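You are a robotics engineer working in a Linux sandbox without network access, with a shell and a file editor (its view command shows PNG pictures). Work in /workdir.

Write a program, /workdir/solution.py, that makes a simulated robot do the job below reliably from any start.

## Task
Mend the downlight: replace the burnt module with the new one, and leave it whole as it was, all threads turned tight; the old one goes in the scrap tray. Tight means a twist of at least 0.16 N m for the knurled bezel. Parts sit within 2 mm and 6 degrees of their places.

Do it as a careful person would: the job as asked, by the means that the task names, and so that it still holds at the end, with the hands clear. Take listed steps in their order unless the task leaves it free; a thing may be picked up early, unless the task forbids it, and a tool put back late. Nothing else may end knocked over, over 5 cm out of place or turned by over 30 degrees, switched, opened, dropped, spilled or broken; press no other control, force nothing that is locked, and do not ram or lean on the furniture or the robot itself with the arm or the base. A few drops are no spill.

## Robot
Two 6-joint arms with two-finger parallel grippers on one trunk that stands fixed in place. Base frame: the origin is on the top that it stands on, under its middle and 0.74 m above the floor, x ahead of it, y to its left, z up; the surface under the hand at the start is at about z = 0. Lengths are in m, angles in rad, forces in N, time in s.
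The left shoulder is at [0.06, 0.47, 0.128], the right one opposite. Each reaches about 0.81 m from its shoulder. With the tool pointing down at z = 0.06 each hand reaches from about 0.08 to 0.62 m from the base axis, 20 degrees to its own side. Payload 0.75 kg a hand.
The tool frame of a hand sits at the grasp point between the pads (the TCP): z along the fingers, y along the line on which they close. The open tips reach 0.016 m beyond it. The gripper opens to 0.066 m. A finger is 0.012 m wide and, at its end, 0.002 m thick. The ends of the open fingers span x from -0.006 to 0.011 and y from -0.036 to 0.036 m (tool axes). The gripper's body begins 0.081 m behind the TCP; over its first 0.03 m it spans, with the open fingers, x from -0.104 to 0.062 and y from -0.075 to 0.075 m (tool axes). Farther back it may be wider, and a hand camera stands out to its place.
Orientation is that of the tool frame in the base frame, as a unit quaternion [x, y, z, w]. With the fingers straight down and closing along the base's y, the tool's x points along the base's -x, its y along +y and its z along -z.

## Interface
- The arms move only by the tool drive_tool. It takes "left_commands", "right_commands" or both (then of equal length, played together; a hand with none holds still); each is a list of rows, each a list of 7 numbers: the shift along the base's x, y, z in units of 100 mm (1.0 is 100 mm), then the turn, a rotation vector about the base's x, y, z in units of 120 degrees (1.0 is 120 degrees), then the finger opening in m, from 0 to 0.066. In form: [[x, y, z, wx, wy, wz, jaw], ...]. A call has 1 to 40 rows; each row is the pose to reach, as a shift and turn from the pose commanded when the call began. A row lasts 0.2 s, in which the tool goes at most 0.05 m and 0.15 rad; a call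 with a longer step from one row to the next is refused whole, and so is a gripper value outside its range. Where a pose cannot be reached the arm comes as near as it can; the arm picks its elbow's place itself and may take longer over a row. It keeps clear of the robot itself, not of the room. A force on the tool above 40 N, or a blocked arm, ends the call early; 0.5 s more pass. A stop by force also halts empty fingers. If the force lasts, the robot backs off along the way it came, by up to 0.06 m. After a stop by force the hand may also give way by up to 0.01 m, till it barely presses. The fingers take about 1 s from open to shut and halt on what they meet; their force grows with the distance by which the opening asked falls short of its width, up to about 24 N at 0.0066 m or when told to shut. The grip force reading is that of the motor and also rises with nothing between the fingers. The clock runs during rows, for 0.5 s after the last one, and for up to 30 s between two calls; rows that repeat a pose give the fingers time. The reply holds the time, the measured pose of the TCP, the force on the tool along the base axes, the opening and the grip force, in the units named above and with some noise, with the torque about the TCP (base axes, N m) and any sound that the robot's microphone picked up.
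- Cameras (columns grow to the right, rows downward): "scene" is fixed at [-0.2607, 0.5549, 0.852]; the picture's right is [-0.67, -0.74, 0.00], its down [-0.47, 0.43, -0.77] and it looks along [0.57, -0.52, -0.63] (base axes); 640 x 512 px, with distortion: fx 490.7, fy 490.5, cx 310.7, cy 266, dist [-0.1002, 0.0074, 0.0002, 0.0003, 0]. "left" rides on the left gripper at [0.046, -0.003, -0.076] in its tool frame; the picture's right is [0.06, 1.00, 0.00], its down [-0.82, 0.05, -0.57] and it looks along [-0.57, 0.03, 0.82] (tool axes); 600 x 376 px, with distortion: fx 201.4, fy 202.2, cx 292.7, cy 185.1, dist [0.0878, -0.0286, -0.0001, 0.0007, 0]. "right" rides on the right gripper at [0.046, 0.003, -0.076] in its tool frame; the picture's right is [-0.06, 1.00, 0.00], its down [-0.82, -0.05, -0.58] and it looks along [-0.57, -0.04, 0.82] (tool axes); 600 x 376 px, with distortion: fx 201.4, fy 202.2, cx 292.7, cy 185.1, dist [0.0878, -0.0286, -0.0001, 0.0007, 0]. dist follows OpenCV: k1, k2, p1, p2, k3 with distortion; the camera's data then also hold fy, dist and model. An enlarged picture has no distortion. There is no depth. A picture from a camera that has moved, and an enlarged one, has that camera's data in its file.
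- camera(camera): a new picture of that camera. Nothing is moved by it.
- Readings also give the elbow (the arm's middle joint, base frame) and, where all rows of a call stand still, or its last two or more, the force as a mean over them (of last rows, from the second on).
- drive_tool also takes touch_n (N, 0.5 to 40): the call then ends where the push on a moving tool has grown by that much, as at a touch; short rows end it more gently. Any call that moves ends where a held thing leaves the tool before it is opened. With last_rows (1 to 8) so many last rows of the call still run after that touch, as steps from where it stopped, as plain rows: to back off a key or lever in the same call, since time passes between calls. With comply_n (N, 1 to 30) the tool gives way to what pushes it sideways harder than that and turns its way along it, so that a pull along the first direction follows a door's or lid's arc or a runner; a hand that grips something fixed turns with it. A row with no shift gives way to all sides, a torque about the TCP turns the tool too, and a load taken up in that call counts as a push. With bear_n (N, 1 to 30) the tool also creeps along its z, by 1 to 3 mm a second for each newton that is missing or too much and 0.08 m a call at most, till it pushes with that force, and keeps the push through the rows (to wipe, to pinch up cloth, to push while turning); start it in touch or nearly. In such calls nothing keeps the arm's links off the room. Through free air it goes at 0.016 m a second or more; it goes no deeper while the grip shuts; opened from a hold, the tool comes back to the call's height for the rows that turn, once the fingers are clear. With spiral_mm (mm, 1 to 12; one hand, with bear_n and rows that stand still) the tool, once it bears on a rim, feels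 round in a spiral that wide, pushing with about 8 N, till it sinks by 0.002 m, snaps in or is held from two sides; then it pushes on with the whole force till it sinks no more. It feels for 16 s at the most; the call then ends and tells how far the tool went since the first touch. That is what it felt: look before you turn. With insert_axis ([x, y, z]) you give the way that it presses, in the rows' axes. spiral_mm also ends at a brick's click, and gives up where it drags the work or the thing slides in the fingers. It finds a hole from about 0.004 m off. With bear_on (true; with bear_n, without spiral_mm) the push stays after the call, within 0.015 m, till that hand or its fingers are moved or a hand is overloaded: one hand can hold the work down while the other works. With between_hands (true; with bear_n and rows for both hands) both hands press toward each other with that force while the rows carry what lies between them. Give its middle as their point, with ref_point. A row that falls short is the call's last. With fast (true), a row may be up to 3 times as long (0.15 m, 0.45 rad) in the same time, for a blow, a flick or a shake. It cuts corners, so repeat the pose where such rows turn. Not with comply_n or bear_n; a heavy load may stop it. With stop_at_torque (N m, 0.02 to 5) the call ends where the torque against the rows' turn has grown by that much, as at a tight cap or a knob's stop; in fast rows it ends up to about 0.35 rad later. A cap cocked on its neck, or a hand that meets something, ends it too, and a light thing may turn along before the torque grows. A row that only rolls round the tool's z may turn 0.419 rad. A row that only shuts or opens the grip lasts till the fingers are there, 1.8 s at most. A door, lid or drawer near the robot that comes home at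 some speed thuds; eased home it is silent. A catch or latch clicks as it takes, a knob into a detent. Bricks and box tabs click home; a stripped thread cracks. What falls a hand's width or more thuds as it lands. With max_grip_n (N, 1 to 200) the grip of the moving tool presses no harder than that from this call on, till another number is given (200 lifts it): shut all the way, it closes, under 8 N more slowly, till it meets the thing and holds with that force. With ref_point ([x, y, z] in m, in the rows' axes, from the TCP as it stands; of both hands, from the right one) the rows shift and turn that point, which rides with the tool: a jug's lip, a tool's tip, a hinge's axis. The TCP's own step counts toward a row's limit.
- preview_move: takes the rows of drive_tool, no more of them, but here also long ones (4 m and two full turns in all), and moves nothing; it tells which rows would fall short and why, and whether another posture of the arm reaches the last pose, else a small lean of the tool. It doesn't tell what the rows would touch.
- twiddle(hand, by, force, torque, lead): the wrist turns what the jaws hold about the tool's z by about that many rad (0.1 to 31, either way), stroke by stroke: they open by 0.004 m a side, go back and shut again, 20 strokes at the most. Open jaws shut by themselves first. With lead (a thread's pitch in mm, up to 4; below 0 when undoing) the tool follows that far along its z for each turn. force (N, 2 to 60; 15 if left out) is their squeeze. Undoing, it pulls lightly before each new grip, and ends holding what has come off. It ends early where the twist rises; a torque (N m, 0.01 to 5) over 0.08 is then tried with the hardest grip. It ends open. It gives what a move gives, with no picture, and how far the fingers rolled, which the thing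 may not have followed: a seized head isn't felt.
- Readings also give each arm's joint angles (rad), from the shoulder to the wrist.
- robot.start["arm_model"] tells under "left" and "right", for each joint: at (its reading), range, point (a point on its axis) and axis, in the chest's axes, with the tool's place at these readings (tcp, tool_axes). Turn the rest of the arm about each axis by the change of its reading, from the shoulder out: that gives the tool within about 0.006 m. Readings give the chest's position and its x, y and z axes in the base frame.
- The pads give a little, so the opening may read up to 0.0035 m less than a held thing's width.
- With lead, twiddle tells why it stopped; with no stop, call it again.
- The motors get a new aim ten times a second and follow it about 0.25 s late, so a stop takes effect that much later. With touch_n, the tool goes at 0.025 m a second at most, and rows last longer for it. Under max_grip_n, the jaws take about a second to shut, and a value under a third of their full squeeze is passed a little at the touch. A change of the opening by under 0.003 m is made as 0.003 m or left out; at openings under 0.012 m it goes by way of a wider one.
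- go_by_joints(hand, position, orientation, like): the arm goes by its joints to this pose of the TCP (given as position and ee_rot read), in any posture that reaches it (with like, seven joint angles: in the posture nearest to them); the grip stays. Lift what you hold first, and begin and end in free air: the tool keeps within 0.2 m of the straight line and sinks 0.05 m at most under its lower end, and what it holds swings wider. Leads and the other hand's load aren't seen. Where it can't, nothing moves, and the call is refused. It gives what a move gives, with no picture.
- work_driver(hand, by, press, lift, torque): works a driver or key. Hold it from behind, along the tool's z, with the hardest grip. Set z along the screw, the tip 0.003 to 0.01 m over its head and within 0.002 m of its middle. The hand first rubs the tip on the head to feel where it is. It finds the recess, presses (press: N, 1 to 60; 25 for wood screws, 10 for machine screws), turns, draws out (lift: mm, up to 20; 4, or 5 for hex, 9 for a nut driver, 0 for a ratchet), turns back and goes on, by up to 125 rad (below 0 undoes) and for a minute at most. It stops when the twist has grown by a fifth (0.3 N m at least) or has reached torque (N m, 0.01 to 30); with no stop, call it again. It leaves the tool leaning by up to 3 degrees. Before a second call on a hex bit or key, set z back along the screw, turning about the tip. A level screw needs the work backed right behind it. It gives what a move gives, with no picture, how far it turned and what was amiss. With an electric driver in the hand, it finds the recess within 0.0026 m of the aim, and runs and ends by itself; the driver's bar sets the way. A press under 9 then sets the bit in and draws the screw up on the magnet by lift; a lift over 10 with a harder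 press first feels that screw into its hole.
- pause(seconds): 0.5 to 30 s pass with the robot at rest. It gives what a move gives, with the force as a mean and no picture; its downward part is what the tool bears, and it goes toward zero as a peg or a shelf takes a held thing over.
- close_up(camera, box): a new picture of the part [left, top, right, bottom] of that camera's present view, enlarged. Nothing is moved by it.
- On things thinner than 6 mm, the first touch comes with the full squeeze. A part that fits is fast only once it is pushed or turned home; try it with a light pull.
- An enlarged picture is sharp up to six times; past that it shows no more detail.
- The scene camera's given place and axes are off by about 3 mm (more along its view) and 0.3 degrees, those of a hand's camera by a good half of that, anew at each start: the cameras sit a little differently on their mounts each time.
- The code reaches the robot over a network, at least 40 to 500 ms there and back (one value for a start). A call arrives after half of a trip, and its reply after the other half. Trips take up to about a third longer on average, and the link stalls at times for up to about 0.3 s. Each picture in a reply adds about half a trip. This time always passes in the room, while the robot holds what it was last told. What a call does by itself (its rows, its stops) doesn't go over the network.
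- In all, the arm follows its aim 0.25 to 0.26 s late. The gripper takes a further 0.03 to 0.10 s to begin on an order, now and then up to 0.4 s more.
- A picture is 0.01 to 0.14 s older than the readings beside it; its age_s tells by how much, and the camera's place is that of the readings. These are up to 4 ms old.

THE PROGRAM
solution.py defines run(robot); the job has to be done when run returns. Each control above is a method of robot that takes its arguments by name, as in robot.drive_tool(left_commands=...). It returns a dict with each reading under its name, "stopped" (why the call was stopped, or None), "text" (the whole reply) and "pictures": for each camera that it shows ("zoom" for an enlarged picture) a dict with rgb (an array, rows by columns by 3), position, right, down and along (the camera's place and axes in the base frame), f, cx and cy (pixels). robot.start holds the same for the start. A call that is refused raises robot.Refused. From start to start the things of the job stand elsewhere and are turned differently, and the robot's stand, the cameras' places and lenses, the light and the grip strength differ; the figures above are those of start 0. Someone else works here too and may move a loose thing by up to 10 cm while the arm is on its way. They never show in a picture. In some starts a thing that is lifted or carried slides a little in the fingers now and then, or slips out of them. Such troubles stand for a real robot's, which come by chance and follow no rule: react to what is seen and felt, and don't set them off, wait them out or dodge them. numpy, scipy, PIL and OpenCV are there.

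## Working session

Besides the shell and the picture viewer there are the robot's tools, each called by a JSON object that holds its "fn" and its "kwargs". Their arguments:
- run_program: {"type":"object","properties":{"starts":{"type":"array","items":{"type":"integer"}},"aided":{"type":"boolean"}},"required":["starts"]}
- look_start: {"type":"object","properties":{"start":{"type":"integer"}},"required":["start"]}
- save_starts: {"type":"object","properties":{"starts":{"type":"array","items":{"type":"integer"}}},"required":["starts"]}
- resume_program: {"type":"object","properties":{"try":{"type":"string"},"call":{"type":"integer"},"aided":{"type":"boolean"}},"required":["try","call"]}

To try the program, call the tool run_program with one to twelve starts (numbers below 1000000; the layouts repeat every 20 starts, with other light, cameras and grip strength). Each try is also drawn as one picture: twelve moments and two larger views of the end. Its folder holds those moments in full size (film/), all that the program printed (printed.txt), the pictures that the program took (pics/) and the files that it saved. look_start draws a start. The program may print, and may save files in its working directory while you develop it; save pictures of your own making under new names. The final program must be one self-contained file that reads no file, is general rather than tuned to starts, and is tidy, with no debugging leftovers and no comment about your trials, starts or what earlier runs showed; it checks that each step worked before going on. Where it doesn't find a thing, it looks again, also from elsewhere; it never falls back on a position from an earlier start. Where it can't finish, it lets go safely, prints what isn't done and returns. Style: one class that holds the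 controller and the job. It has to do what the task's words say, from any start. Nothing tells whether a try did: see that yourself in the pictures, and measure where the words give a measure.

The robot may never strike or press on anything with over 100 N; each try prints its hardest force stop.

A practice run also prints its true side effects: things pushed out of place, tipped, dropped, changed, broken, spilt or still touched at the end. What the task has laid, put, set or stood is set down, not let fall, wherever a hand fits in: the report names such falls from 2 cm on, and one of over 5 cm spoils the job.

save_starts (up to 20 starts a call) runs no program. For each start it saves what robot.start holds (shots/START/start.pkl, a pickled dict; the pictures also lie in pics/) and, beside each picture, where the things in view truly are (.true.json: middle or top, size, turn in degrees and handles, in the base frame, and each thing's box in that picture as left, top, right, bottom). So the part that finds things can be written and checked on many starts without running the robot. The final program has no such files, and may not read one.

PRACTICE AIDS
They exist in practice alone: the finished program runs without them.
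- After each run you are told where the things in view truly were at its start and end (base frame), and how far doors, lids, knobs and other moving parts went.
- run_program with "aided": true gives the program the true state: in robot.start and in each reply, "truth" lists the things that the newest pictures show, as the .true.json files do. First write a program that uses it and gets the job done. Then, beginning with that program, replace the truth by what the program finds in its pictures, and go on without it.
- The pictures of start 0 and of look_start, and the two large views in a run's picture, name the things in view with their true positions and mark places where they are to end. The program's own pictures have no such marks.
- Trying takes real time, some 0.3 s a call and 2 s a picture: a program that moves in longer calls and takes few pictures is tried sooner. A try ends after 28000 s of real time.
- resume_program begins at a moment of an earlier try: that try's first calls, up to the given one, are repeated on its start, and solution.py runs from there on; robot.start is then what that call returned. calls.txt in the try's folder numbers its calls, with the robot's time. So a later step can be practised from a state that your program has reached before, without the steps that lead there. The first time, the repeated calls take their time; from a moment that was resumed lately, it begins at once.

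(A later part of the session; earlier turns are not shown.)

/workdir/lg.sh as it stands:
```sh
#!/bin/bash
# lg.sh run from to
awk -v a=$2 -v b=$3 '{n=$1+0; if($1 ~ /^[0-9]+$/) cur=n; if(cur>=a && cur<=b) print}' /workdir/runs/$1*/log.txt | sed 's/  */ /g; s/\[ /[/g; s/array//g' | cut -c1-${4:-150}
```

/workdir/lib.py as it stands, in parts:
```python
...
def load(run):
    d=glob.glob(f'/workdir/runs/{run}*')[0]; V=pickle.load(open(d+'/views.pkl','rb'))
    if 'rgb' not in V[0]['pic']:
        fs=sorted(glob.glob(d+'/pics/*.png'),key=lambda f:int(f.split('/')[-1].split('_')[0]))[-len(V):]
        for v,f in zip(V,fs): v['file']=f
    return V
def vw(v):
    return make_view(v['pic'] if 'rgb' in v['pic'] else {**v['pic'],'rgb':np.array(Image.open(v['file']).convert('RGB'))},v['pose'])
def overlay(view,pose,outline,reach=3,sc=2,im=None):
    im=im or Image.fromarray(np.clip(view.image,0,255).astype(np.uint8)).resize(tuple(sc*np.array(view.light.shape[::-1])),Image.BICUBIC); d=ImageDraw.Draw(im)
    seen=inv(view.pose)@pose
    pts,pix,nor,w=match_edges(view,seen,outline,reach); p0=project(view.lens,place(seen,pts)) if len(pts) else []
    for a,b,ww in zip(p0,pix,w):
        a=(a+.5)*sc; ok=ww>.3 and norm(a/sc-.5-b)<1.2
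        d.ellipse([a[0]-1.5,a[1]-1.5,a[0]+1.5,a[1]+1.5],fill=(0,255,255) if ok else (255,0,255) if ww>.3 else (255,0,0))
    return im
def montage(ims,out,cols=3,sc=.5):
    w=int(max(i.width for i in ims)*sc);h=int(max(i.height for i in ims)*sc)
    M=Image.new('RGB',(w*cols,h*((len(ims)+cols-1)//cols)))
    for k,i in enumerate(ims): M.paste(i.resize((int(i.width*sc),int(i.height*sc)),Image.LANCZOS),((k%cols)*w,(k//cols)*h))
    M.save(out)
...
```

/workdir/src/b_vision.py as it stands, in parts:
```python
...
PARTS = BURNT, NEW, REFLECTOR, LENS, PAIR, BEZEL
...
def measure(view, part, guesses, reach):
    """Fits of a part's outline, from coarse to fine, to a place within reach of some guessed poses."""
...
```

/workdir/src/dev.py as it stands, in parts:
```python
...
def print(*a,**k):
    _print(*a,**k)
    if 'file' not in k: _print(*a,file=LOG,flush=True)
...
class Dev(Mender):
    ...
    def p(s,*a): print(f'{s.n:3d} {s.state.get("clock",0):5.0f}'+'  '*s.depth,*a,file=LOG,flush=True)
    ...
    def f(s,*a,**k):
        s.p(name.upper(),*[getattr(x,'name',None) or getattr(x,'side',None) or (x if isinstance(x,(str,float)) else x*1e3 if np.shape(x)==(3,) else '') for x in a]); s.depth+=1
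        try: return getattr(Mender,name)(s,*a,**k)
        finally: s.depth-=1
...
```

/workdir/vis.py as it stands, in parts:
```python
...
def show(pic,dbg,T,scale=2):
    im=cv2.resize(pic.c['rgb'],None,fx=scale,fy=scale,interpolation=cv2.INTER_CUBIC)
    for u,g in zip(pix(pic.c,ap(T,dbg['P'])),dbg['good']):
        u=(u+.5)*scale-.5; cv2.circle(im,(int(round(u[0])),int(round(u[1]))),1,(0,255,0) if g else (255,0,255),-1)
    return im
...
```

```bash
cd /workdir && for r in 22 35; do echo "#### $r"; grep -n -B14 -A1 -E '^Trouble: the (fingers|left|hand)' runs/033_start$r/log.txt | sed 's/  */ /g; s/\[ /[/g' | cut -c1-170; done
```

```text
#### 22
232-164 228 SETTLE left 0.001
233-165 229 . -0.0 l [-96.9 106.4 8.6] tilt [3.2 -14. ] q6 -0.00 F [0.4, -0.3, -0.3] M [-0.09, 0.0, -0.01] w 0.058
234-166 230 . 0.0 l [-97.3 107.1 8. ] tilt [3.3 -13.9] q6 -0.00 F [-0.5, -3.1, 4.0] M [0.07, -0.14, 0.07] w 0.058
235-167 231 . 0.0 l [-97.3 107.1 8. ] tilt [3.3 -13.9] q6 -0.00 F [-1.4, 1.1, 2.1] M [-0.01, -0.08, 0.05] w 0.058
236-168 232 . 0.0 l [-97.3 107.3 8.1] tilt [3.1 -13.9] q6 0.01 F [-2.3, 1.8, 1.4] M [-0.02, -0.07, 0.03] w 0.0578
237-169 233 . 0.0 l [-94.9 109. 8. ] tilt [3.3 -13.5] q6 -0.00 F [-2.5, 4.8, 1.5] M [-0.06, 0.11, -0.01] w 0.0582
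238-170 234 . 0.0 l [-94.8 109. 8.1] tilt [3.4 -13.1] q6 -0.01 F [-1.3, 7.5, 5.5] M [-0.02, 0.16, -0.18] w 0.0581
239-171 235 . 0.0 l [-93.6 105.8 8.3] tilt [3.6 -13.4] q6 -0.02 F [-0.7, 2.6, 0.4] M [0.02, 0.06, -0.02] w 0.058
240-172 236 . 0.0 l [-93.3 104.6 8.1] tilt [3.8 -13.9] q6 -0.02 F [1.8, -3.7, 2.3] M [0.05, 0.09, -0.01] w 0.058
241-173 236 . 0.0 l [-93.9 106. 8.6] tilt [3.9 -13.9] q6 -0.03 F [1.9, -4.7, 0.2] M [0.01, 0.07, 0.01] w 0.058
242-174 237 . 0.0 l [-95.3 108.8 8.3] tilt [3.7 -13.6] q6 -0.03 F [0.3, -2.2, 1.3] M [-0.09, 0.0, 0.01] w 0.058
243-175 238 . 0.0 l [-98.2 108.9 8.1] tilt [3.4 -13.5] q6 -0.02 F [-0.7, 4.7, 1.4] M [0.01, -0.04, 0.07] w 0.058
244-176 239 . 0.0 l [-98.5 107.9 8.1] tilt [3.1 -13.4] q6 -0.01 F [-1.9, 5.9, 4.3] M [0.13, -0.1, 0.12] w 0.058
245-177 241 grip l [-100. 105.9 7.8] tilt [3.2 -13.5] q6 -0.01 F [-2.7, 4.2, 2.8] M [-0.02, 0.08, 0.02] w 0.0
246:Trouble: the fingers missed the burnt module.
247-177 241 ==== recover {'new ': [97, -255, 8, 0], 'beze': [151, -100, 26, 0], 'refl': [170, -199, 9, 0], 'lens': [170, -199, 20, 0]}
--
299-215 300 . 0.9 l [-157. 98.4 10.9] tilt [-30.6 -9.4] q6 1.97 F [0.3, -0.3, 2.8] M [-0.22, -0.08, 0.06] w 0.0581
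300-216 301 . 0.9 l [-157.8 99.5 11. ] tilt [-30.6 -8.9] q6 1.97 F [-0.7, 2.3, 1.1] M [-0.04, 0.03, -0.01] w 0.0578
301-217 302 . 0.0 l [-158.2 99.1 11. ] tilt [-30.7 -8.6] q6 1.96 F [1.0, 7.9, 4.1] M [-0.12, -0.1, 0.08] w 0.0573
302-218 303 . 0.0 l [-158.4 98.7 11.3] tilt [-30.8 -8.6] q6 1.96 F [-0.3, 8.8, 5.8] M [-0.07, -0.11, 0.17] w 0.057
303-219 304 . 0.0 l [-158. 97.2 11.1] tilt [-31.2 -8.6] q6 1.97 F [0.5, 8.4, 6.8] M [-0.06, -0.14, 0.09] w 0.0568
304-220 306 grip l [-157.8 93.9 10.8] tilt [-31.2 -9.3] q6 1.97 F [0.7, 2.3, 4.5] M [0.05, 0.02, 0.05] w 0.0398
305-220 306 CREEP left 0.005
306-221 306 . 5.0 l [-158.8 99.7 1. ] tilt [0.2 -0.8] q6 1.96 F [-0.4, 2.1, -1.3] M [-0.02, -0.01, 0.0] w 0.0398
307-222 307 . 5.0 l [-157.9 97.2 5.1] tilt [0.2 -0.9] q6 1.95 F [0.0, 0.6, -2.4] M [-0.08, 0.02, 0.01] w 0.0398
308-223 308 . 5.0 l [-157.6 96.4 8.1] tilt [-0.1 -0.2] q6 1.95 F [2.0, -4.4, -1.6] M [0.02, 0.02, 0.01] w 0.0398
309-224 309 . 3.9 l [-157.8 96.6 11.8] tilt [-0.1 0.1] q6 1.95 F [1.0, -4.5, -1.3] M [-0.02, -0.03, 0.04] w 0.0398
310-225 309 inspect burnt module at [114.8 -0.73 11.98] tilt 0.3 yaw 179.6 d [0.66 -3.32 0.28] 0.2
311-225 309 ==== step {'new ': [97, -255, 8, 0], 'beze': [151, -100, 26, 0], 'refl': [170, -199, 9, 0], 'lens': [170, -199, 20, 0]}
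312-226 310 travel err [-0.5 1.1 0.6] l [-160. 95. 37.] tilt [0.2 0.4] q6 1.94 F [-0.8, 1.3, -2.8] M [-0.07, 0.01, 0.04] w 0.0398
313:Trouble: the left arm does not get where it is sent.
314-227 315 ==== recover {'new ': [97, -255, 8, 0], 'beze': [151, -100, 26, 0], 'refl': [170, -199, 9, 0], 'lens': [170, -199, 20, 0]}
#### 35
348-248 324 . -1.6 l [-28.2 44.9 61.9] tilt [-1.5 2.4] q6 3.06 F [-5.9, 10.0, -4.0] M [-0.75, -0.45, 0.05] w 0.0396
349-248 324 SETTLE left 0.0006
350-249 325 . 5.4 l [-28. 43.2 58.2] tilt [-1.5 2.4] q6 3.06 F [-0.8, 1.8, -1.2] M [-0.65, -0.34, 0.05] w 0.0396
351-250 325 . 7.7 l [-28.8 44.2 56.9] tilt [-1.3 2.2] q6 3.06 F [-3.9, 6.9, -1.9] M [-0.6, -0.38, 0.06] w 0.0396
352-251 326 . 8.5 l [-28.7 43.4 52.1] tilt [-1.2 2.1] q6 3.06 F [-5.6, 9.6, -1.6] M [-0.62, -0.34, 0.05] w 0.0396
353-252 327 . 11.4 l [-30.6 41.8 50.3] tilt [-1.1 1.9] q6 3.06 F [-1.1, 4.0, -1.7] M [-0.75, -0.42, 0.09] w 0.0396
354-253 328 . 12.4 l [-30.7 41.8 50.2] tilt [-1.1 1.9] q6 3.06 F [-0.3, 0.6, -1.0] M [-0.72, -0.39, 0.13] w 0.0396
355-254 329 . 12.5 l [-31.6 43.5 47.6] tilt [-0.9 1.2] q6 3.06 F [-0.3, -0.7, -1.8] M [-0.71, -0.38, 0.11] w 0.0396
356-255 330 . 14.0 l [-31.7 43.6 47.3] tilt [-0.9 1.2] q6 3.06 F [1.0, -0.9, -2.0] M [-0.69, -0.41, 0.11] w 0.0396
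357-256 331 . 14.2 l [-31.8 43.8 47.4] tilt [-0.8 1.1] q6 3.06 F [-1.7, 1.9, -1.1] M [-0.79, -0.4, 0.1] w 0.0396
358-257 332 . 14.2 l [-33.3 46.6 43.9] tilt [-0.4 0.1] q6 3.06 F [1.3, -2.1, -1.5] M [-0.52, -0.31, 0.08] w 0.0396
359-258 333 . 16.3 l [-33.4 46.7 43.9] tilt [-0.4 0.1] q6 3.06 F [0.4, -1.4, -1.9] M [-0.53, -0.29, 0.07] w 0.0396
360-259 334 . 16.3 l [-34.5 46.3 43.7] tilt [-0.4 0.1] q6 3.06 F [-3.6, 7.1, -2.2] M [-0.71, -0.4, 0.05] w 0.0396
361-260 334 . 16.4 l [-33.9 45. 45.2] tilt [-0.6 0.5] q6 3.06 F [1.6, -2.0, -1.7] M [-0.55, -0.3, 0.07] w 0.0396
362:Trouble: the hand does not get to its place.
363-260 334 ==== recover {'beze': [222, 64, 26, 179], 'refl': [189, -32, 9, 0], 'lens': [189, -32, 20, 0], 'burn': [296, 291, 11, 0]}
364-261 336 UNLOAD left
365-261 336 CREEP left 0.008
366-262 337 . 8.0 l [-35.3 46.5 46.1] tilt [-0.4 0.1] q6 3.06 F [1.7, -3.5, -1.1] M [-0.63, -0.34, 0.04] w 0.0396
367-263 338 . 8.0 l [-35.6 46.4 46.5] tilt [-0.5 0.2] q6 3.06 F [0.7, -0.8, -3.2] M [-0.74, -0.44, 0.05] w 0.0396
368-264 339 . 8.0 l [-36.8 46.9 53.5] tilt [-0.4 0.4] q6 3.06 F [3.1, -4.8, -2.7] M [-0.63, -0.36, 0.1] w 0.0396
369-265 340 . 8.0 l [-36.9 47.6 53.8] tilt [-0.4 0.3] q6 3.06 F [-0.2, 0.0, -3.6] M [-0.79, -0.4, 0.13] w 0.0396
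370-266 341 . 8.0 l [-36.8 47.5 54.2] tilt [-0.4 0.3] q6 3.06 F [1.6, -3.5, -3.4] M [-0.71, -0.35, 0.08] w 0.0396
371-267 342 . 8.0 l [-39.1 51.1 64.4] tilt [-0.3 0.1] q6 3.06 F [3.7, -5.6, -1.0] M [-0.44, -0.22, 0.06] w 0.0396
372-268 343 . 6.0 l [-37.3 47.8 69.4] tilt [-1. 1.5] q6 3.06 F [-1.1, 4.5, -2.7] M [-0.67, -0.34, 0.09] w 0.0396
373-270 344 travel err [-6.4 12.7 -22.7] l [-45. 61.7 93.4] tilt [-0.1 -0.5] q6 3.06 F [2.7, -5.5, -1.6] M [-0.38, -0.22, 0.06] w 0.0396
374:Trouble: the left arm does not get where it is sent.
375-271 348 ==== recover {'beze': [222, 64, 26, 179], 'refl': [189, -32, 9, 0], 'lens': [189, -32, 20, 0], 'burn': [296, 291, 11, 0]}
```

```bash
cd /workdir && ./lg.sh 033_start35 215 250 190; ./lg.sh 033_start35 270 300 190
```

```text
215 284 . 0.0 l [-175.7 76.6 8.4] tilt [-10. -30.5] q6 1.62 F [0.0, 4.8, 3.2] M [0.03, 0.09, -0.03] w 0.0576
216 286 grip l [-175.7 74.4 8.7] tilt [-10. -30.6] q6 1.61 F [0.0, 1.5, 2.3] M [0.05, 0.05, 0.0] w 0.0396
216 286 CREEP left 0.005
217 287 . 5.0 l [-175.3 78.8 2.3] tilt [0. -1.4] q6 1.52 F [0.3, 1.2, -1.6] M [-0.04, -0.03, 0.02] w 0.0396
218 288 . 5.0 l [-176.9 76.6 6. ] tilt [0.1 -0.9] q6 1.52 F [-0.1, -0.7, -0.9] M [-0.04, -0.03, 0.03] w 0.0396
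219 289 . 5.0 l [-177. 75. 11.1] tilt [0.2 0.6] q6 1.58 F [0.8, -3.0, -1.6] M [-0.01, 0.07, -0.04] w 0.0396
220 289 inspect new module at [128.38 78.03 11.34] tilt 1.0 yaw 48.1 d [-0.65 -1.01 0.58] 0.3
220 289 ==== step {'beze': [222, 64, 26, 179], 'refl': [189, -32, 9, 0], 'lens': [189, -32, 20, 0], 'burn': [296, 291, 11, 0]}
220 289 SEAT left
221 290 travel err [1. 1.2 -0.5] l [-176.4 74.1 48.3] tilt [0.1 1.2] q6 1.40 F [-0.2, -0.1, -3.1] M [0.0, -0.06, 0.01] w 0.0396
222 294 travel err [-1.4 0.9 -2.4] l [-0.6 0.3 92.2] tilt [0.2 -0.4] q6 0.19 F [-2.1, 3.3, -0.8] M [0.0, -0.05, -0.01] w 0.0396
223 294 inspect new module at [-0.76 -0.64 83.25] tilt 0.5 yaw 89.5 d [0.68 -1.6 -0.16] 0.0
223 294 CREEP left 
224 295 . -4.0 l [1.2 0.3 81. ] tilt [-0.2 0.2] q6 0.18 F [0.0, -0.8, 0.3] M [0.02, 0.0, -0.05] w 0.0396
225 296 . -4.0 l [1. 0.5 77. ] tilt [-0.3 0.4] q6 0.17 F [-0.3, -0.2, 1.9] M [0.05, 0.04, -0.03] w 0.0396
226 297 . -4.0 l [-1.1 0.6 71. ] tilt [0.5 -0.4] q6 0.17 F [-2.0, 2.8, 0.4] M [0.01, 0.03, 0.01] w 0.0396
226 297 SETTLE left 0.0006
227 298 . 0.0 l [-1.5 -1.4 70.7] tilt [0. 0.3] q6 0.20 F [1.0, -2.3, 0.6] M [0.04, 0.01, 0.03] w 0.0396
228 299 . 0.0 l [-0.5 1.4 69.4] tilt [0.2 -0.3] q6 0.21 F [-0.1, -0.7, 1.1] M [-0.06, 0.01, 0.07] w 0.0396
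229 300 . 1.0 l [2.2 0.8 72.2] tilt [-0. -0.3] q6 0.18 F [-0.7, 3.6, -0.9] M [-0.05, -0.06, 0.01] w 0.0396
230 300 . -0.0 l [0.7 0.1 72.2] tilt [-0.1 -0.3] q6 0.18 F [-0.5, 1.2, 0.2] M [0.03, 0.02, -0.03] w 0.0396
231 301 . -0.0 l [0.2 -0.2 72.2] tilt [-0. -0.4] q6 0.17 F [-0.8, 2.1, 0.3] M [0.0, -0.03, -0.03] w 0.0396
231 301 CREEP left 0.003
232 302 . -3.0 l [0.8 -1.9 71.9] tilt [-0.2 0.4] q6 0.17 F [0.8, -0.7, 0.9] M [0.06, 0.04, -0.01] w 0.0396
233 303 . -3.0 l [-1.5 -0.3 68.3] tilt [-0. 0.2] q6 0.20 F [0.5, -1.3, 0.8] M [0.07, 0.0, 0.01] w 0.0396
234 304 . -3.0 l [-1. -1. 66.1] tilt [-0.2 0.5] q6 0.21 F [-0.3, -1.3, 1.1] M [0.08, 0.06, 0.0] w 0.0396
235 305 . -3.0 l [-0.5 -1. 66.3] tilt [-0.3 0.5] q6 0.21 F [-1.7, 1.4, 4.5] M [0.07, 0.01, 0.01] w 0.0396
236 306 . -3.0 l [1.4 -0.6 66.3] tilt [-0.1 0.2] q6 0.18 F [-3.1, 4.1, 4.0] M [0.05, 0.01, -0.02] w 0.0396
237 307 . -3.0 l [3. -2.8 66. ] tilt [-0.7 1. ] q6 0.18 F [-0.5, 0.6, 9.7] M [0.09, 0.06, -0.02] w 0.0396
237 307 CREEP left 
238 307 . 4.0 l [0.6 1.9 66.3] tilt [0.4 -1.4] q6 0.16 F [-0.1, -1.3, -0.3] M [-0.12, -0.04, 0.03] w 0.0396
239 308 . 4.0 l [0.4 1.2 66. ] tilt [0.3 -0.5] q6 0.17 F [3.2, -3.8, 0.3] M [0.07, -0.01, 0.05] w 0.0396
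240 309 . 4.0 l [-0.2 3. 67. ] tilt [0.8 -1.2] q6 0.18 F [-0.1, 0.3, -1.2] M [-0.06, -0.02, -0.01] w 0.0396
241 310 . 4.0 l [-1.1 3.7 67.9] tilt [1.1 -1.6] q6 0.18 F [-0.6, 0.1, -2.1] M [-0.03, -0.03, 0.05] w 0.0396
242 311 travel err [1.4 1.2 -0.4] l [1.5 4. 91. ] tilt [1.1 -2. ] q6 0.14 F [-0.4, 1.0, -3.0] M [-0.02, -0.05, -0.03] w 0.0396
243 311 inspect new module at [0.44 3.89 81.81] tilt 3.2 yaw 83.5 d [-0.14 -0.88 0.54] 0.9
245 321 travel err [-34.5 57.4 -12.2] l [-35.4 57.8 82.3] tilt [-1. 1.1] q6 3.06 F [4.1, -6.8, -1.0] M [-0.03, -0.05, 0.03] w 0.0396
246 321 inspect new module at [270.14 61.33 74.13] tilt 0.7 yaw -88.6 d [-1.44 0.16 0.75] 0.7
246 321 CREEP left 
247 323 . -3.4 l [-31.2 50.7 72.6] tilt [-1.2 1.8] q6 3.06 F [-4.7, 8.2, -2.0] M [-0.27, -0.2, 0.05] w 0.0396
248 324 . -1.6 l [-28.2 44.9 61.9] tilt [-1.5 2.4] q6 3.06 F [-5.9, 10.0, -4.0] M [-0.75, -0.45, 0.05] w 0.0396
248 324 SETTLE left 0.0006
249 325 . 5.4 l [-28. 43.2 58.2] tilt [-1.5 2.4] q6 3.06 F [-0.8, 1.8, -1.2] M [-0.65, -0.34, 0.05] w 0.0396
250 325 . 7.7 l [-28.8 44.2 56.9] tilt [-1.3 2.2] q6 3.06 F [-3.9, 6.9, -1.9] M [-0.6, -0.38, 0.06] w 0.0396
270 344 travel err [-6.4 12.7 -22.7] l [-45. 61.7 93.4] tilt [-0.1 -0.5] q6 3.06 F [2.7, -5.5, -1.6] M [-0.38, -0.22, 0.06] w 0.0396
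Trouble: the left arm does not get where it is sent.
271 348 ==== recover {'beze': [222, 64, 26, 179], 'refl': [189, -32, 9, 0], 'lens': [189, -32, 20, 0], 'burn': [296, 291, 11, 0]}
272 349 UNLOAD left
272 349 CREEP left 0.008
273 350 . 8.0 l [-190.1 209.1 59.8] tilt [-4.9 -2.2] q6 2.17 F [0.1, -0.1, -1.8] M [-0.07, -0.03, 0.03] w 0.0396
274 351 . 8.0 l [-189. 207.3 67.5] tilt [-5.1 -2. ] q6 2.16 F [-0.4, 0.2, -2.2] M [-0.01, -0.08, 0.02] w 0.0396
275 352 . 8.0 l [-189.8 207.4 74.9] tilt [-4.8 -1.8] q6 2.15 F [0.6, -0.3, -1.2] M [-0.05, -0.01, 0.02] w 0.0396
276 353 . 1.6 l [-189.3 206.9 76.8] tilt [-5.1 -2. ] q6 2.14 F [1.0, -0.2, -2.5] M [-0.03, -0.01, 0.0] w 0.0396
278 354 travel err [-0.9 1.8 23.8] l [-177.8 197. 67.3] tilt [-0.2 0.3] q6 2.25 F [-1.6, 1.8, 0.9] M [0.03, 0.01, 0.02] w 0.0396
279 355 travel err [0.2 0.1 -0.2] l [-176.8 195.3 43.4] tilt [0.3 -0.3] q6 2.29 F [0.3, -0.2, 1.0] M [0.08, 0.01, -0.06] w 0.0396
279 355 CREEP left 
280 356 . -4.0 l [-176.2 195.7 31.1] tilt [0.2 -0.2] q6 2.30 F [0.6, -0.2, 1.6] M [0.03, 0.0, 0.0] w 0.0396
281 357 . -4.0 l [-176.1 195.5 27.2] tilt [0.3 -0.2] q6 2.31 F [0.2, -0.6, 0.4] M [0.09, 0.04, 0.04] w 0.0396
282 358 . -4.0 l [-176.8 196.5 23.3] tilt [0.3 -0.2] q6 2.32 F [0.2, -0.6, 1.5] M [0.03, 0.04, -0.01] w 0.0396
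283 359 . -4.0 l [-176.6 196.4 19.3] tilt [0.3 -0.1] q6 2.33 F [-0.7, -0.5, 0.9] M [-0.01, 0.04, 0.01] w 0.0396
284 360 . -4.0 l [-177. 195.8 14.8] tilt [0.5 0. ] q6 2.34 F [-0.1, -0.6, 0.7] M [0.09, 0.03, -0.02] w 0.0396
285 360 . -4.0 l [-176.9 196.5 10.6] tilt [0.5 -0. ] q6 2.36 F [1.2, -1.2, 1.3] M [0.06, 0.02, 0.02] w 0.0396
286 361 . -4.0 l [-175.3 195.9 7.2] tilt [0.2 -0. ] q6 2.36 F [0.0, 0.0, 1.2] M [0.06, 0.02, -0.01] w 0.0396
287 362 . -4.0 l [-176.3 196. 2.2] tilt [0.1 0.4] q6 2.38 F [0.5, 0.3, 1.2] M [0.06, 0.06, -0.02] w 0.0396
288 363 . -4.0 l [-176.4 196.2 0. ] tilt [0.2 0.5] q6 2.39 F [1.8, 1.0, 5.3] M [0.17, 0.07, -0.04] w 0.0396
288 363 LET_GO left
289 364 grip l [-176.6 192.9 8.4] tilt [-31.4 -9.2] q6 2.39 F [0.9, -1.7, 5.1] M [0.09, -0.02, -0.03] w 0.054
289 364 CREEP left 0.008
290 365 . 8.0 l [-176.9 196.3 13.1] tilt [-32.2 -7.4] q6 2.36 F [-0.5, 0.0, -1.6] M [-0.03, -0.02, 0.03] w 0.0544
291 366 . 8.0 l [-175.7 192. 21.4] tilt [-31.3 -8.9] q6 2.35 F [2.5, -1.1, -1.3] M [0.04, 0.04, -0.04] w 0.0544
292 367 . 8.0 l [-176.5 193.4 29.2] tilt [-31.4 -9. ] q6 2.33 F [1.5, -2.2, -1.7] M [-0.1, -0.04, 0.01] w 0.0544
293 368 . 1.7 l [-175.9 192.7 30.9] tilt [-31.5 -8.8] q6 2.33 F [-0.4, 0.5, -2.3] M [-0.08, -0.05, 0.02] w 0.0544
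294 368 travel err [0.9 0.7 -0.2] l [-175. 193.5 48.7] tilt [-31.2 -8.5] q6 2.28 F [0.7, 0.6, -1.5] M [-0.07, -0.04, 0.03] w 0.0544
294 368 REVIEW
294 368 REST right
295 370 travel err [-0.2 -0.7 0.6] l [-175.2 192.7 68.6] tilt [-31.2 -8.9] q6 2.24 F [0.0, 0.1, -2.0] M [-0.07, -0.03, 0.04] w 0.0656
296 376 travel err [-0.7 -1.1 -9.4] l [-0.6 -0.7 120.5] tilt [7.2 -10.3] q6 -0.02 F [-2.2, 3.8, -0.8] M [-0.04, -0.05, -0.02] w 0.0656
297 376 sight left [306. 4. 0.] ['new '] share 0.65 score 46 new module at [-4.71 7.09 60.7 ] tilt 179.3 yaw -180.0
297 376 ==== step {'beze': [222, 64, 26, 179], 'refl': [189, -32, 9, 0], 'lens': [189, -32, 20, 0], 'burn': [296, 291, 11, 0], 'new ': [301, 11, 68, 179]}
297 376 TAKE new module
297 376 REST right
297 376 APPROACH left new module 
298 378 travel err [-1.1 0.7 -1.9] l [-1.3 -0.8 124.2] tilt [7.3 -10. ] q6 -0.03 F [-1.0, 2.6, -1.5] M [-0.05, 0.03, -0.03] w 0.0656
299 384 travel err [1.3 5.2 -3.1] l [-51. 26.8 100.9] tilt [44.5 -11.8] q6 -1.92 F [1.0, -0.4, 1.6] M [-0.02, 0.04, -0.02] w 0.0656
300 384 sight left [301.29 11.09 68.46] ['new '] None
300 384 ==== step {'beze': [222, 64, 26, 179], 'refl': [189, -32, 9, 0], 'lens': [189, -32, 20, 0], 'burn': [296, 291, 11, 0]}
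300 384 FIND
300 384 scan scene new module
```

```bash
cd /workdir && ./lg.sh 033_start22 158 166 190; ./lg.sh 033_start22 177 236 190
```

```text
158 219 travel err [-4.1 -1.6 2.6] r [-6. -377.6 262.6] tilt [0.4 -0.3] q6 0.00 F [-0.7, 0.5, -2.2] M [0.04, -0.03, 0.03] w 0.0545
158 219 APPROACH left burnt module 
159 224 travel err [-6. -0.7 -8.2] l [-111.4 119.6 58.9] tilt [2.8 -13.2] q6 -0.01 F [-0.6, 3.4, -0.3] M [-0.03, 0.01, -0.01] w 0.058
160 224 correct True share 0.83 [-4.39 6.88 1.25 -34.93 -17.57 42.74]
160 224 sight left [170.2 11.83 7.5 ] ['burn'] share 0.83 score 133 burnt module at [165.86 16.48 -1.06] tilt 2.9 yaw -180.0
160 224 GRASP left burnt module 
161 225 travel err [2. 1.3 0.1] l [-93.6 108.3 27.1] tilt [3.9 -13.6] q6 -0.01 F [-1.2, 2.8, -0.1] M [0.08, 0.01, -0.02] w 0.058
161 225 CREEP left 0.007
162 226 . -7.0 l [-94.9 105.5 21.5] tilt [3.8 -14.9] q6 -0.01 F [0.6, -0.2, 2.2] M [0.05, -0.02, -0.08] w 0.058
163 227 . -7.0 l [-96.9 107.8 13. ] tilt [3.2 -13.2] q6 -0.01 F [-0.4, 4.8, 0.2] M [-0.06, -0.03, -0.06] w 0.058
164 228 . -4.0 l [-96.5 105. 9.7] tilt [3.4 -14.3] q6 -0.01 F [-0.3, -0.3, 1.7] M [0.05, 0.01, 0.02] w 0.058
164 228 SETTLE left 0.001
165 229 . -0.0 l [-96.9 106.4 8.6] tilt [3.2 -14. ] q6 -0.00 F [0.4, -0.3, -0.3] M [-0.09, 0.0, -0.01] w 0.058
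166 230 . 0.0 l [-97.3 107.1 8. ] tilt [3.3 -13.9] q6 -0.00 F [-0.5, -3.1, 4.0] M [0.07, -0.14, 0.07] w 0.058
177 241 grip l [-100. 105.9 7.8] tilt [3.2 -13.5] q6 -0.01 F [-2.7, 4.2, 2.8] M [-0.02, 0.08, 0.02] w 0.0
Trouble: the fingers missed the burnt module.
177 241 ==== recover {'new ': [97, -255, 8, 0], 'beze': [151, -100, 26, 0], 'refl': [170, -199, 9, 0], 'lens': [170, -199, 20, 0]}
178 243 LET_GO left
179 244 grip l [-92.6 105.2 8.5] tilt [3.6 -14. ] q6 -0.00 F [0.3, -0.1, 0.9] M [0.07, 0.02, -0.06] w 0.0657
179 244 CREEP left 0.008
180 245 . 8.0 l [-93.6 109.1 10.2] tilt [3.2 -12.6] q6 -0.00 F [-0.1, 1.1, -2.1] M [-0.05, 0.04, -0.03] w 0.0657
181 246 . 8.0 l [-93. 105.9 18.9] tilt [3.4 -13.2] q6 -0.00 F [-0.4, 0.7, -1.7] M [0.05, -0.03, -0.04] w 0.0657
182 247 . 8.0 l [-91.8 103.5 28.6] tilt [3.8 -14.5] q6 -0.00 F [1.1, -3.9, -0.7] M [0.05, 0.04, -0.04] w 0.0657
183 248 . 8.0 l [-93.5 104.4 36.8] tilt [4. -14.8] q6 -0.01 F [1.5, -3.5, -1.0] M [-0.03, 0.01, -0.03] w 0.0657
184 249 . 2.4 l [-95.5 106.4 38. ] tilt [3.4 -14. ] q6 0.00 F [-1.9, 1.5, -1.6] M [-0.03, 0.02, 0.02] w 0.0657
185 250 . 1.2 l [-92.4 105.1 40.7] tilt [3.5 -14.1] q6 0.00 F [-1.4, 2.1, -0.5] M [-0.06, -0.01, 0.01] w 0.0657
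186 251 travel err [1.1 -0.3 -1.4] l [-91.3 104.7 57.3] tilt [3.6 -14.2] q6 0.01 F [-0.1, 0.0, -1.6] M [-0.03, -0.04, 0.0] w 0.0657
186 251 REVIEW
186 251 REST left
187 252 travel err [0.7 1.3 -0.3] l [-99. 108.4 138.1] tilt [1.5 -13.8] q6 -0.02 F [0.2, -0.2, -0.8] M [-0.02, 0.01, -0.02] w 0.0657
188 256 travel err [0.4 2.4 4. ] l [-1.5 566.3 264. ] tilt [0.5 -0.3] q6 0.03 F [-1.9, -0.3, -2.1] M [-0.02, -0.02, 0.06] w 0.0657
189 260 travel err [-4.4 1.7 -6.8] r [-4.5 1.6 123.2] tilt [6.5 11.8] q6 0.07 F [-1.8, -2.7, -0.4] M [0.01, 0.02, 0.0] w 0.0655
190 260 sight right [272. -94. 0.] ['burn'] None
191 264 travel err [-0.2 -1.2 -0.2] r [-0.2 -1.2 129.9] tilt [-3.9 13.7] q6 -0.93 F [-3.0, -3.4, -1.1] M [0.01, -0.05, -0.01] w 0.0655
192 264 sight right [272. -94. 0.] ['burn'] None
193 270 travel err [-0.9 0.1 0.4] r [-0.9 0.2 130.4] tilt [13.6 3.9] q6 1.02 F [0.6, -2.0, -0.2] M [-0.08, 0.04, 0.02] w 0.0655
194 270 sight right [272. -94. 0.] ['burn'] None
194 270 ==== step {'new ': [97, -255, 8, 0], 'beze': [151, -100, 26, 0], 'refl': [170, -199, 9, 0], 'lens': [170, -199, 20, 0]}
194 270 FIND
194 270 scan scene burnt module
196 270 sight scene [111.15 3.85 0. ] ['burn'] share 0.86 score 144 burnt module at [110.79 3.68 3.19] tilt 0.3 yaw 0.0
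196 270 ==== step {'new ': [97, -255, 8, 0], 'beze': [151, -100, 26, 0], 'refl': [170, -199, 9, 0], 'lens': [170, -199, 20, 0], 'burn': [111, 4, 8, 0]}
196 270 TAKE burnt module
196 270 REST right
197 277 travel err [-1.9 -1.3 0.3] r [-3.9 -377.4 260.3] tilt [0.1 -0.3] q6 -0.00 F [-1.6, -0.3, -2.1] M [0.05, -0.04, -0.06] w 0.0655
197 277 APPROACH left burnt module 
198 284 travel err [-10.1 2.9 5.3] l [-138.8 110.3 63.8] tilt [-30.9 -7.6] q6 1.91 F [-1.9, 3.0, 0.0] M [0.05, -0.04, 0.02] w 0.0577
199 285 travel err [2.6 -0.1 0.8] l [-126.1 107. 59.4] tilt [-31.2 -9.1] q6 1.96 F [-1.3, 2.9, 0.4] M [0.06, 0.02, -0.03] w 0.0577
200 285 correct True share 0.83 [11.29 2.1 0.58 -5.47 52.75 17.36]
200 285 sight left [110.79 3.68 7.62] ['burn'] share 0.83 score 134 burnt module at [102.66 2.04 8.45] tilt 3.2 yaw 180.0
200 285 GRASP left burnt module 
201 287 travel err [-1.2 -0.1 -1.4] l [-158.4 97. 25.6] tilt [-31. -9.1] q6 1.95 F [0.7, -1.2, 0.8] M [-0.01, -0.04, -0.14] w 0.0577
201 287 CREEP left 0.007
202 288 . -7.0 l [-159. 98.7 16.5] tilt [-31.3 -8.3] q6 1.95 F [-1.8, 3.4, 0.2] M [0.02, -0.01, 0.02] w 0.0577
203 289 . -7.0 l [-156.7 96.6 10.9] tilt [-31.2 -8.9] q6 1.98 F [0.9, 2.9, 9.0] M [-0.05, -0.05, 0.01] w 0.0568
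204 290 . -1.9 l [-156.8 96.6 10.7] tilt [-31.4 -9.4] q6 1.99 F [2.2, 2.2, 10.4] M [0.11, 0.01, -0.19] w 0.0568
205 291 . -1.7 l [-156.5 96.1 10.8] tilt [-31.4 -9.9] q6 1.99 F [2.6, -0.2, 11.7] M [0.48, 0.05, -0.19] w 0.0581
206 292 . -1.8 l [-156.4 95.9 10.9] tilt [-31.4 -10.2] q6 1.99 F [2.5, 2.4, 15.2] M [0.65, 0.13, -0.19] w 0.0582
206 292 CREEP left 
207 293 . 1.5 l [-156.7 96.1 10.7] tilt [-31.2 -9.8] q6 1.98 F [-1.1, 3.7, 8.9] M [0.01, 0.04, 0.12] w 0.0578
208 294 . 1.7 l [-156.5 96.3 10.7] tilt [-30.8 -9.1] q6 1.97 F [-0.1, 0.5, 2.8] M [-0.17, -0.04, 0.04] w 0.058
208 294 SETTLE left 0.001
209 294 . 1.0 l [-156.4 96.2 10.7] tilt [-30.8 -9.2] q6 1.98 F [2.6, -1.3, 7.4] M [-0.13, -0.11, 0.01] w 0.0575
210 295 . 1.0 l [-156. 96.6 10.7] tilt [-30.7 -9.4] q6 1.98 F [4.5, -6.4, 6.7] M [0.16, -0.01, -0.12] w 0.0573
211 296 . 1.1 l [-156. 96.6 10.6] tilt [-30.8 -9.4] q6 1.98 F [3.5, -5.5, 4.6] M [0.1, -0.02, -0.1] w 0.0571
212 297 . 1.1 l [-156. 96.8 10.8] tilt [-30.6 -9.5] q6 1.98 F [3.9, -7.7, 3.4] M [0.09, -0.02, -0.12] w 0.057
213 298 . 1.0 l [-156.1 97. 10.7] tilt [-30.6 -9.5] q6 1.98 F [3.3, -6.6, 3.2] M [0.05, -0.08, -0.1] w 0.0571
214 299 . 1.1 l [-156.7 98. 10.9] tilt [-30.6 -9.4] q6 1.98 F [4.7, -5.0, 2.9] M [0.0, -0.05, -0.08] w 0.0573
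215 300 . 0.9 l [-157. 98.4 10.9] tilt [-30.6 -9.4] q6 1.97 F [0.3, -0.3, 2.8] M [-0.22, -0.08, 0.06] w 0.0581
216 301 . 0.9 l [-157.8 99.5 11. ] tilt [-30.6 -8.9] q6 1.97 F [-0.7, 2.3, 1.1] M [-0.04, 0.03, -0.01] w 0.0578
217 302 . 0.0 l [-158.2 99.1 11. ] tilt [-30.7 -8.6] q6 1.96 F [1.0, 7.9, 4.1] M [-0.12, -0.1, 0.08] w 0.0573
218 303 . 0.0 l [-158.4 98.7 11.3] tilt [-30.8 -8.6] q6 1.96 F [-0.3, 8.8, 5.8] M [-0.07, -0.11, 0.17] w 0.057
219 304 . 0.0 l [-158. 97.2 11.1] tilt [-31.2 -8.6] q6 1.97 F [0.5, 8.4, 6.8] M [-0.06, -0.14, 0.09] w 0.0568
220 306 grip l [-157.8 93.9 10.8] tilt [-31.2 -9.3] q6 1.97 F [0.7, 2.3, 4.5] M [0.05, 0.02, 0.05] w 0.0398
220 306 CREEP left 0.005
221 306 . 5.0 l [-158.8 99.7 1. ] tilt [0.2 -0.8] q6 1.96 F [-0.4, 2.1, -1.3] M [-0.02, -0.01, 0.0] w 0.0398
222 307 . 5.0 l [-157.9 97.2 5.1] tilt [0.2 -0.9] q6 1.95 F [0.0, 0.6, -2.4] M [-0.08, 0.02, 0.01] w 0.0398
223 308 . 5.0 l [-157.6 96.4 8.1] tilt [-0.1 -0.2] q6 1.95 F [2.0, -4.4, -1.6] M [0.02, 0.02, 0.01] w 0.0398
224 309 . 3.9 l [-157.8 96.6 11.8] tilt [-0.1 0.1] q6 1.95 F [1.0, -4.5, -1.3] M [-0.02, -0.03, 0.04] w 0.0398
225 309 inspect burnt module at [114.8 -0.73 11.98] tilt 0.3 yaw 179.6 d [0.66 -3.32 0.28] 0.2
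225 309 ==== step {'new ': [97, -255, 8, 0], 'beze': [151, -100, 26, 0], 'refl': [170, -199, 9, 0], 'lens': [170, -199, 20, 0]}
226 310 travel err [-0.5 1.1 0.6] l [-160. 95. 37.] tilt [0.2 0.4] q6 1.94 F [-0.8, 1.3, -2.8] M [-0.07, 0.01, 0.04] w 0.0398
Trouble: the left arm does not get where it is sent.
227 315 ==== recover {'new ': [97, -255, 8, 0], 'beze': [151, -100, 26, 0], 'refl': [170, -199, 9, 0], 'lens': [170, -199, 20, 0]}
228 316 UNLOAD left
228 316 CREEP left 0.008
229 318 . 8.0 l [-193.7 124.2 44.3] tilt [4.7 -40.3] q6 0.57 F [2.4, 5.7, -1.9] M [-0.04, -0.08, -0.04] w 0.0398
230 318 . 8.0 l [-193.9 124.1 44.8] tilt [4.6 -40.4] q6 0.57 F [5.8, -3.3, -0.9] M [0.02, 0.01, -0.09] w 0.0398
231 319 . 8.0 l [-196. 125.5 51.6] tilt [4.6 -40.6] q6 0.56 F [2.4, 0.6, -2.3] M [0.01, -0.09, -0.04] w 0.0398
232 320 . 8.0 l [-197.9 122.5 61.4] tilt [4.7 -39.8] q6 0.56 F [-0.1, 0.3, -2.2] M [-0.08, -0.07, 0.02] w 0.0398
234 328 travel err [-17.4 -0.7 15.2] l [-31. 501.8 61.4] tilt [-1.2 0.2] q6 2.40 F [-2.1, -2.5, -0.3] M [-0.01, 0.0, 0.06] w 0.0398
235 329 travel err [-0.8 0. -3. ] l [-14.5 502.5 43.2] tilt [0. 0.3] q6 2.42 F [-2.8, -0.3, 0.3] M [0.03, 0.09, -0.02] w 0.0398
235 329 CREEP left 
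236 330 . -4.0 l [-10.5 504.4 28.1] tilt [-0.9 0.1] q6 2.44 F [0.2, 0.3, 1.1] M [0.03, 0.05, -0.01] w 0.0398
```

```bash
cd /workdir && for r in 33 32 55 35; do echo "#### $r"; grep -n -B16 -A0 -E '^Trouble: the .* is not in the hand' runs/033_start$r/log.txt | grep -v -E 'CREEP|SETTLE' | sed 's/  */ /g; s/\[ /[/g' | cut -c1-170; done
```

```text
#### 33
644-440 547 . -1.3 l [-72.2 -17.7 9.6] tilt [30.2 21.4] q6 1.10 F [-1.8, 5.6, 0.6] M [-0.03, 0.01, -0.02] w 0.062
646-441 549 grip l [-72.3 -17.8 9.6] tilt [30.1 21.4] q6 1.10 F [-1.4, 6.1, 1.0] M [0.02, -0.03, -0.03] w 0.0434
648-442 550 . 5.0 l [-72.4 -17.9 18.8] tilt [-0.1 -0. ] q6 1.11 F [-1.1, 5.7, -0.1] M [-0.08, -0.02, 0.02] w 0.0434
649-443 550 . 5.0 l [-72.8 -17.7 23.1] tilt [-0.2 0.3] q6 1.12 F [-0.9, 4.9, -0.2] M [-0.08, -0.03, 0.03] w 0.0434
650-444 551 . 1.9 l [-72.7 -17.7 23.8] tilt [-0.2 0.7] q6 1.13 F [-1.2, 2.0, -1.7] M [-0.04, 0.03, 0.0] w 0.0434
651-445 552 . 1.2 l [-72.2 -18.1 21.8] tilt [-0.3 0.6] q6 1.13 F [1.8, -7.5, -1.5] M [0.03, -0.02, 0.0] w 0.0434
652-446 553 . 3.2 l [-72.2 -17.3 25.1] tilt [-0.3 0.8] q6 1.13 F [-0.2, -0.6, -1.4] M [0.02, -0.01, 0.02] w 0.0434
653-447 553 inspect lens at [287.22 -16.8 11.5 ] tilt 178.9 yaw 179.8 d [-0.58 0.4 -0.18] 0.4
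654-447 553 ==== step {'beze': [240, 60, 26, 0], 'burn': [348, 286, 11, 0], 'new ': [360, 1, 67, 0], 'refl': [360, 0, 80, 0]}
655-448 553 SET_DOWN left [140. 200. 0.]
656-449 555 travel err [0.7 0.5 -2.8] l [-72.5 -15.7 94.9] tilt [-0.3 1.6] q6 1.27 F [-0.2, -0.3, -2.3] M [-0.03, 0.03, 0.0] w 0.0434
657-450 561 travel err [3.9 0.5 6.7] l [-213.4 202. 43. ] tilt [-54.9 -16.3] q6 2.50 F [1.0, -0.5, 1.2] M [0.05, -0.05, 0.05] w 0.0434
658-451 562 travel err [-0.7 -0.3 0.2] l [-218.3 201.1 36.8] tilt [-54.8 -16.6] q6 2.52 F [0.1, -0.5, 1.0] M [0.02, -0.09, 0.01] w 0.0434
659-452 562 inspect None
660:Trouble: the lens is not in the hand as it should be.
--
709-486 604 . -7.0 l [-235.4 208.3 37.4] tilt [35.7 9. ] q6 0.68 F [-0.1, -0.4, 1.1] M [0.1, 0.0, -0.01] w 0.062
710-487 604 . -7.0 l [-235.2 207.7 30.2] tilt [35.9 8.7] q6 0.66 F [0.7, -1.0, 1.3] M [0.07, -0.04, 0.02] w 0.062
711-488 605 . -7.0 l [-234.8 208. 22.7] tilt [35.7 8.8] q6 0.65 F [-0.7, -0.5, 1.3] M [0.04, -0.01, 0.01] w 0.062
713-489 607 grip l [-234.5 208.7 22.5] tilt [35.7 8.8] q6 0.65 F [0.0, -0.1, 4.3] M [-0.03, 0.01, 0.06] w 0.0433
715-490 608 . 5.0 l [-226.2 211.9 27.2] tilt [-55.4 -14.4] q6 0.68 F [0.0, -0.4, -1.9] M [-0.05, 0.01, 0.02] w 0.0433
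716-491 608 . 5.0 l [-226.1 209.9 33.2] tilt [-55.4 -14.5] q6 0.68 F [-0.6, -2.2, -1.1] M [-0.03, -0.02, 0.05] w 0.0433
717-492 609 . 1.3 l [-226. 211.4 34.2] tilt [-55.4 -14.8] q6 0.68 F [0.3, -2.8, -2.2] M [-0.07, 0.04, 0.0] w 0.0433
718-493 609 inspect lens at [128.02 210.87 12.23] tilt 89.7 yaw 172.2 d [0.33 1.19 0.52] 0.1
719-493 609 ==== step {'beze': [240, 60, 26, 0], 'burn': [348, 286, 11, 0], 'new ': [360, 1, 67, 0], 'refl': [360, -1, 80, 0]}
720-494 609 SET_DOWN left [140. 200. 0.]
721-495 610 travel err [-0.3 -1.7 0.9] l [-235.1 209.1 42.7] tilt [-55.4 -14.6] q6 0.69 F [0.1, -0.4, -2.0] M [-0.03, 0.02, -0.02] w 0.0433
722-496 618 travel err [1.4 2.3 3. ] l [-219.5 202.8 26.1] tilt [-0.3 -0.3] q6 2.53 F [-1.0, 1.9, 0.5] M [0.04, -0.04, 0.03] w 0.0433
723-497 618 travel err [0.7 -0.1 0.2] l [-220.2 200.2 23.4] tilt [-0.1 -0.1] q6 2.54 F [0.1, -0.3, 1.4] M [0.03, 0.05, 0.02] w 0.0433
724-498 618 inspect lens at [128.5 197.24 12.66] tilt 19.6 yaw -163.8 d [-12.22 -2.62 5.67] 19.4
725:Trouble: the lens is not in the hand as it should be.
#### 32
452-315 452 . -7.0 l [-226.3 212.2 19.5] tilt [4.5 35.8] q6 0.26 F [1.0, -0.6, 1.8] M [0.01, 0.01, 0.03] w 0.0578
453-316 453 . -7.0 l [-226.2 211.7 11.7] tilt [4.5 36.4] q6 0.26 F [-0.3, 1.8, 0.1] M [0.0, -0.02, 0.01] w 0.0578
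454-317 454 . -2.2 l [-226. 211.7 9.5] tilt [4.6 36.3] q6 0.26 F [0.4, -1.3, 0.0] M [0.05, 0.05, 0.04] w 0.0578
456-318 456 grip l [-225.4 212.5 9.3] tilt [4.8 36.4] q6 0.26 F [0.4, 0.3, 1.7] M [-0.07, 0.03, -0.02] w 0.0396
458-319 457 . 5.0 l [-226. 212.1 19.5] tilt [-0.1 1. ] q6 0.26 F [0.0, 0.7, -1.4] M [-0.05, -0.06, 0.03] w 0.0396
459-320 458 . 5.0 l [-225.6 210.4 25.3] tilt [-0.1 0.5] q6 0.27 F [-0.5, 0.2, -2.5] M [-0.09, -0.02, 0.03] w 0.0396
460-321 459 . 1.7 l [-225.9 211.7 27.8] tilt [0. 0.1] q6 0.27 F [-0.6, -2.4, -1.9] M [0.07, -0.02, 0.02] w 0.0396
461-322 459 inspect new module at [132.46 218.89 12.03] tilt 178.9 yaw -119.4 d [0.99 0.46 -0.34] 1.0
462-322 459 ==== step {'beze': [241, 71, 26, 0], 'refl': [240, -29, 9, 0], 'lens': [240, -29, 20, 0], 'burn': [342, 293, 11, 0]}
463-323 459 SET_DOWN left [130. 210. 0.]
464-324 461 travel err [-0. -3.8 -1.4] l [-225.2 210.8 52.7] tilt [-0.1 0.5] q6 0.28 F [0.0, -0.2, -1.8] M [-0.07, -0.05, -0.01] w 0.0396
465-325 469 travel err [-0.8 3.4 6.6] l [-225.3 208.2 38.7] tilt [-55.5 -14.1] q6 2.58 F [-1.3, -0.6, 0.7] M [0.04, -0.06, 0.03] w 0.0396
466-326 470 travel err [-0.1 0. -0.1] l [-224.6 204.7 32. ] tilt [-55.4 -14.7] q6 2.59 F [0.2, 0.0, 0.8] M [0.04, 0.03, -0.04] w 0.0396
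467-327 470 inspect None
468:Trouble: the new module is not in the hand as it should be.
#### 55
683-502 687 . -1.8 l [-113.9 75. 11.3] tilt [9. 35.4] q6 0.42 F [-0.5, 4.4, 0.1] M [-0.03, 0.0, -0.01] w 0.062
684-503 688 . -2.5 l [-113.5 74.1 8.6] tilt [9.1 35.6] q6 0.42 F [-1.5, 5.1, 1.2] M [-0.02, 0.02, -0.01] w 0.062
686-504 689 grip l [-112.5 72.9 8.7] tilt [9.3 35.6] q6 0.42 F [-0.7, 3.4, 0.8] M [-0.03, -0.01, 0.01] w 0.0432
688-505 690 . 5.0 l [-114.1 74.2 17.8] tilt [-0.1 0.9] q6 0.42 F [0.6, 3.7, -0.4] M [-0.05, -0.04, 0.02] w 0.0432
689-506 691 . 5.0 l [-113.8 73.8 22.6] tilt [-0.2 1.4] q6 0.43 F [-0.1, 1.8, -2.2] M [-0.06, -0.04, 0.01] w 0.0432
690-507 692 . 2.3 l [-113.2 76.2 21.6] tilt [-0.3 0.9] q6 0.43 F [1.2, -4.8, -1.4] M [0.08, 0.0, 0.04] w 0.0432
691-508 693 . 3.4 l [-113.5 74.8 25.1] tilt [-0.2 0.8] q6 0.43 F [-0.3, 3.2, -0.8] M [-0.06, -0.05, -0.06] w 0.0432
692-509 693 inspect lens at [204.58 72.22 11.8 ] tilt 179.1 yaw 179.8 d [0.81 0.04 0.06] 0.5
693-509 693 ==== step {'beze': [415, 134, 29, 90], 'burn': [303, 282, 11, 0], 'new ': [318, -3, 68, 0], 'refl': [203, 72, -1, 0]}
694-510 693 SET_DOWN left [130. 200. 0.]
695-511 694 travel err [1.8 -0.7 0.7] l [-111.9 73.3 32.6] tilt [0.6 1. ] q6 0.43 F [-0.2, 0.7, -2.2] M [-0.08, -0.02, 0.06] w 0.0432
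696-512 702 travel err [2.3 -0.3 8.5] l [-182.9 203.7 46. ] tilt [-55.5 -14.3] q6 2.54 F [1.5, -1.7, -1.4] M [0.06, -0.05, -0.01] w 0.0432
697-513 703 travel err [0.7 -0.5 0.5] l [-184.7 203.5 38.1] tilt [-55.4 -14.6] q6 2.56 F [1.1, -0.7, 0.8] M [0.01, 0.06, -0.05] w 0.0432
698-514 703 inspect None
699:Trouble: the lens is not in the hand as it should be.
#### 35
536-378 468 . -5.1 l [-89.4 55.1 27.1] tilt [5.2 36.4] q6 0.40 F [1.1, -2.1, 0.5] M [0.02, -0.01, -0.03] w 0.066
537-379 469 . -1.6 l [-89.7 57. 24.7] tilt [5.2 36.7] q6 0.40 F [2.0, -4.1, 0.7] M [0.01, -0.01, -0.04] w 0.066
539-380 471 grip l [-90.1 57.3 25. ] tilt [5. 36.7] q6 0.40 F [0.8, -1.4, -0.3] M [0.07, -0.05, -0.01] w 0.0556
541-381 472 . 5.0 l [-90.6 56.6 55.4] tilt [-0.1 0.5] q6 0.40 F [-1.0, 3.9, -0.7] M [-0.08, 0.0, 0.01] w 0.0556
542-382 473 . 5.0 l [-90.4 56.7 59.1] tilt [-0.1 0.8] q6 0.41 F [-1.1, 2.8, -1.8] M [-0.1, -0.02, 0.03] w 0.0556
543-383 473 . 4.4 l [-89.9 56.2 58.1] tilt [-0.2 0.5] q6 0.41 F [1.9, -6.9, -2.1] M [0.03, 0.0, 0.03] w 0.0556
544-384 474 . 5.0 l [-90.3 56.4 64.7] tilt [-0.3 0.8] q6 0.42 F [0.3, 0.4, -2.6] M [-0.06, 0.01, 0.02] w 0.0556
545-385 474 inspect bezel at [214.57 61.42 12.51] tilt 178.6 yaw -179.8 d [-0.98 0.62 -0.02] 0.7
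546-385 474 ==== step {'burn': [296, 291, 11, 0], 'new ': [306, 4, 68, 0], 'refl': [306, 3, 80, 0], 'lens': [306, 3, 91, 0]}
547-386 474 SET_DOWN left [130. 200. 0.]
548-387 476 travel err [0.3 0.9 -1.6] l [-90.7 57.7 92.4] tilt [0. 1.8] q6 0.46 F [-0.5, 0.1, -1.6] M [-0.03, 0.02, 0.0] w 0.0556
549-388 483 travel err [2. -2.1 13.7] l [-174.8 192.8 57. ] tilt [-54.8 -16.9] q6 2.49 F [2.0, -1.3, -1.9] M [0.02, 0.06, 0.03] w 0.0556
550-389 484 travel err [-1.2 0.6 -0.5] l [-178.2 195.9 42.9] tilt [-55.2 -15.4] q6 2.52 F [-1.6, 1.6, -0.4] M [0.05, 0.05, 0.01] w 0.0556
551-390 484 inspect None
552:Trouble: the bezel is not in the hand as it should be.
```

```bash
cd /workdir && cat > an63.py <<'E'
from lib import *
N={p.name:p for p in PARTS}; ims=[]
for run,n in [('033_start33',447),('033_start33',452),('033_start33',498),('033_start32',322),('033_start32',327),('033_start55',514),('033_start35',385),('033_start35',390)]:
    v=[v for v in load(run) if v['n']==n][0]; view=vw(v); part=N[v['part']]
    ims.append(overlay(view,v['guess'],part.outline,sc=1))
    fits=measure(view,part,[v['guess']],.012); print(run,n,[(round(f.share,2),round(f.score)) for f in fits])
montage(ims,'mine/show.png',3,.75)
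E
python an63.py
```

```text
033_start33 447 [(np.float64(0.91), 93)]
033_start33 452 [(np.float64(0.22), -35)]
033_start33 498 [(np.float64(0.28), -20)]
033_start32 322 [(np.float64(0.75), 54)]
033_start32 327 [(np.float64(0.35), 6)]
033_start55 514 [(np.float64(0.26), -25)]
033_start35 385 [(np.float64(0.63), 39)]
033_start35 390 [(np.float64(0.32), -20)]
```

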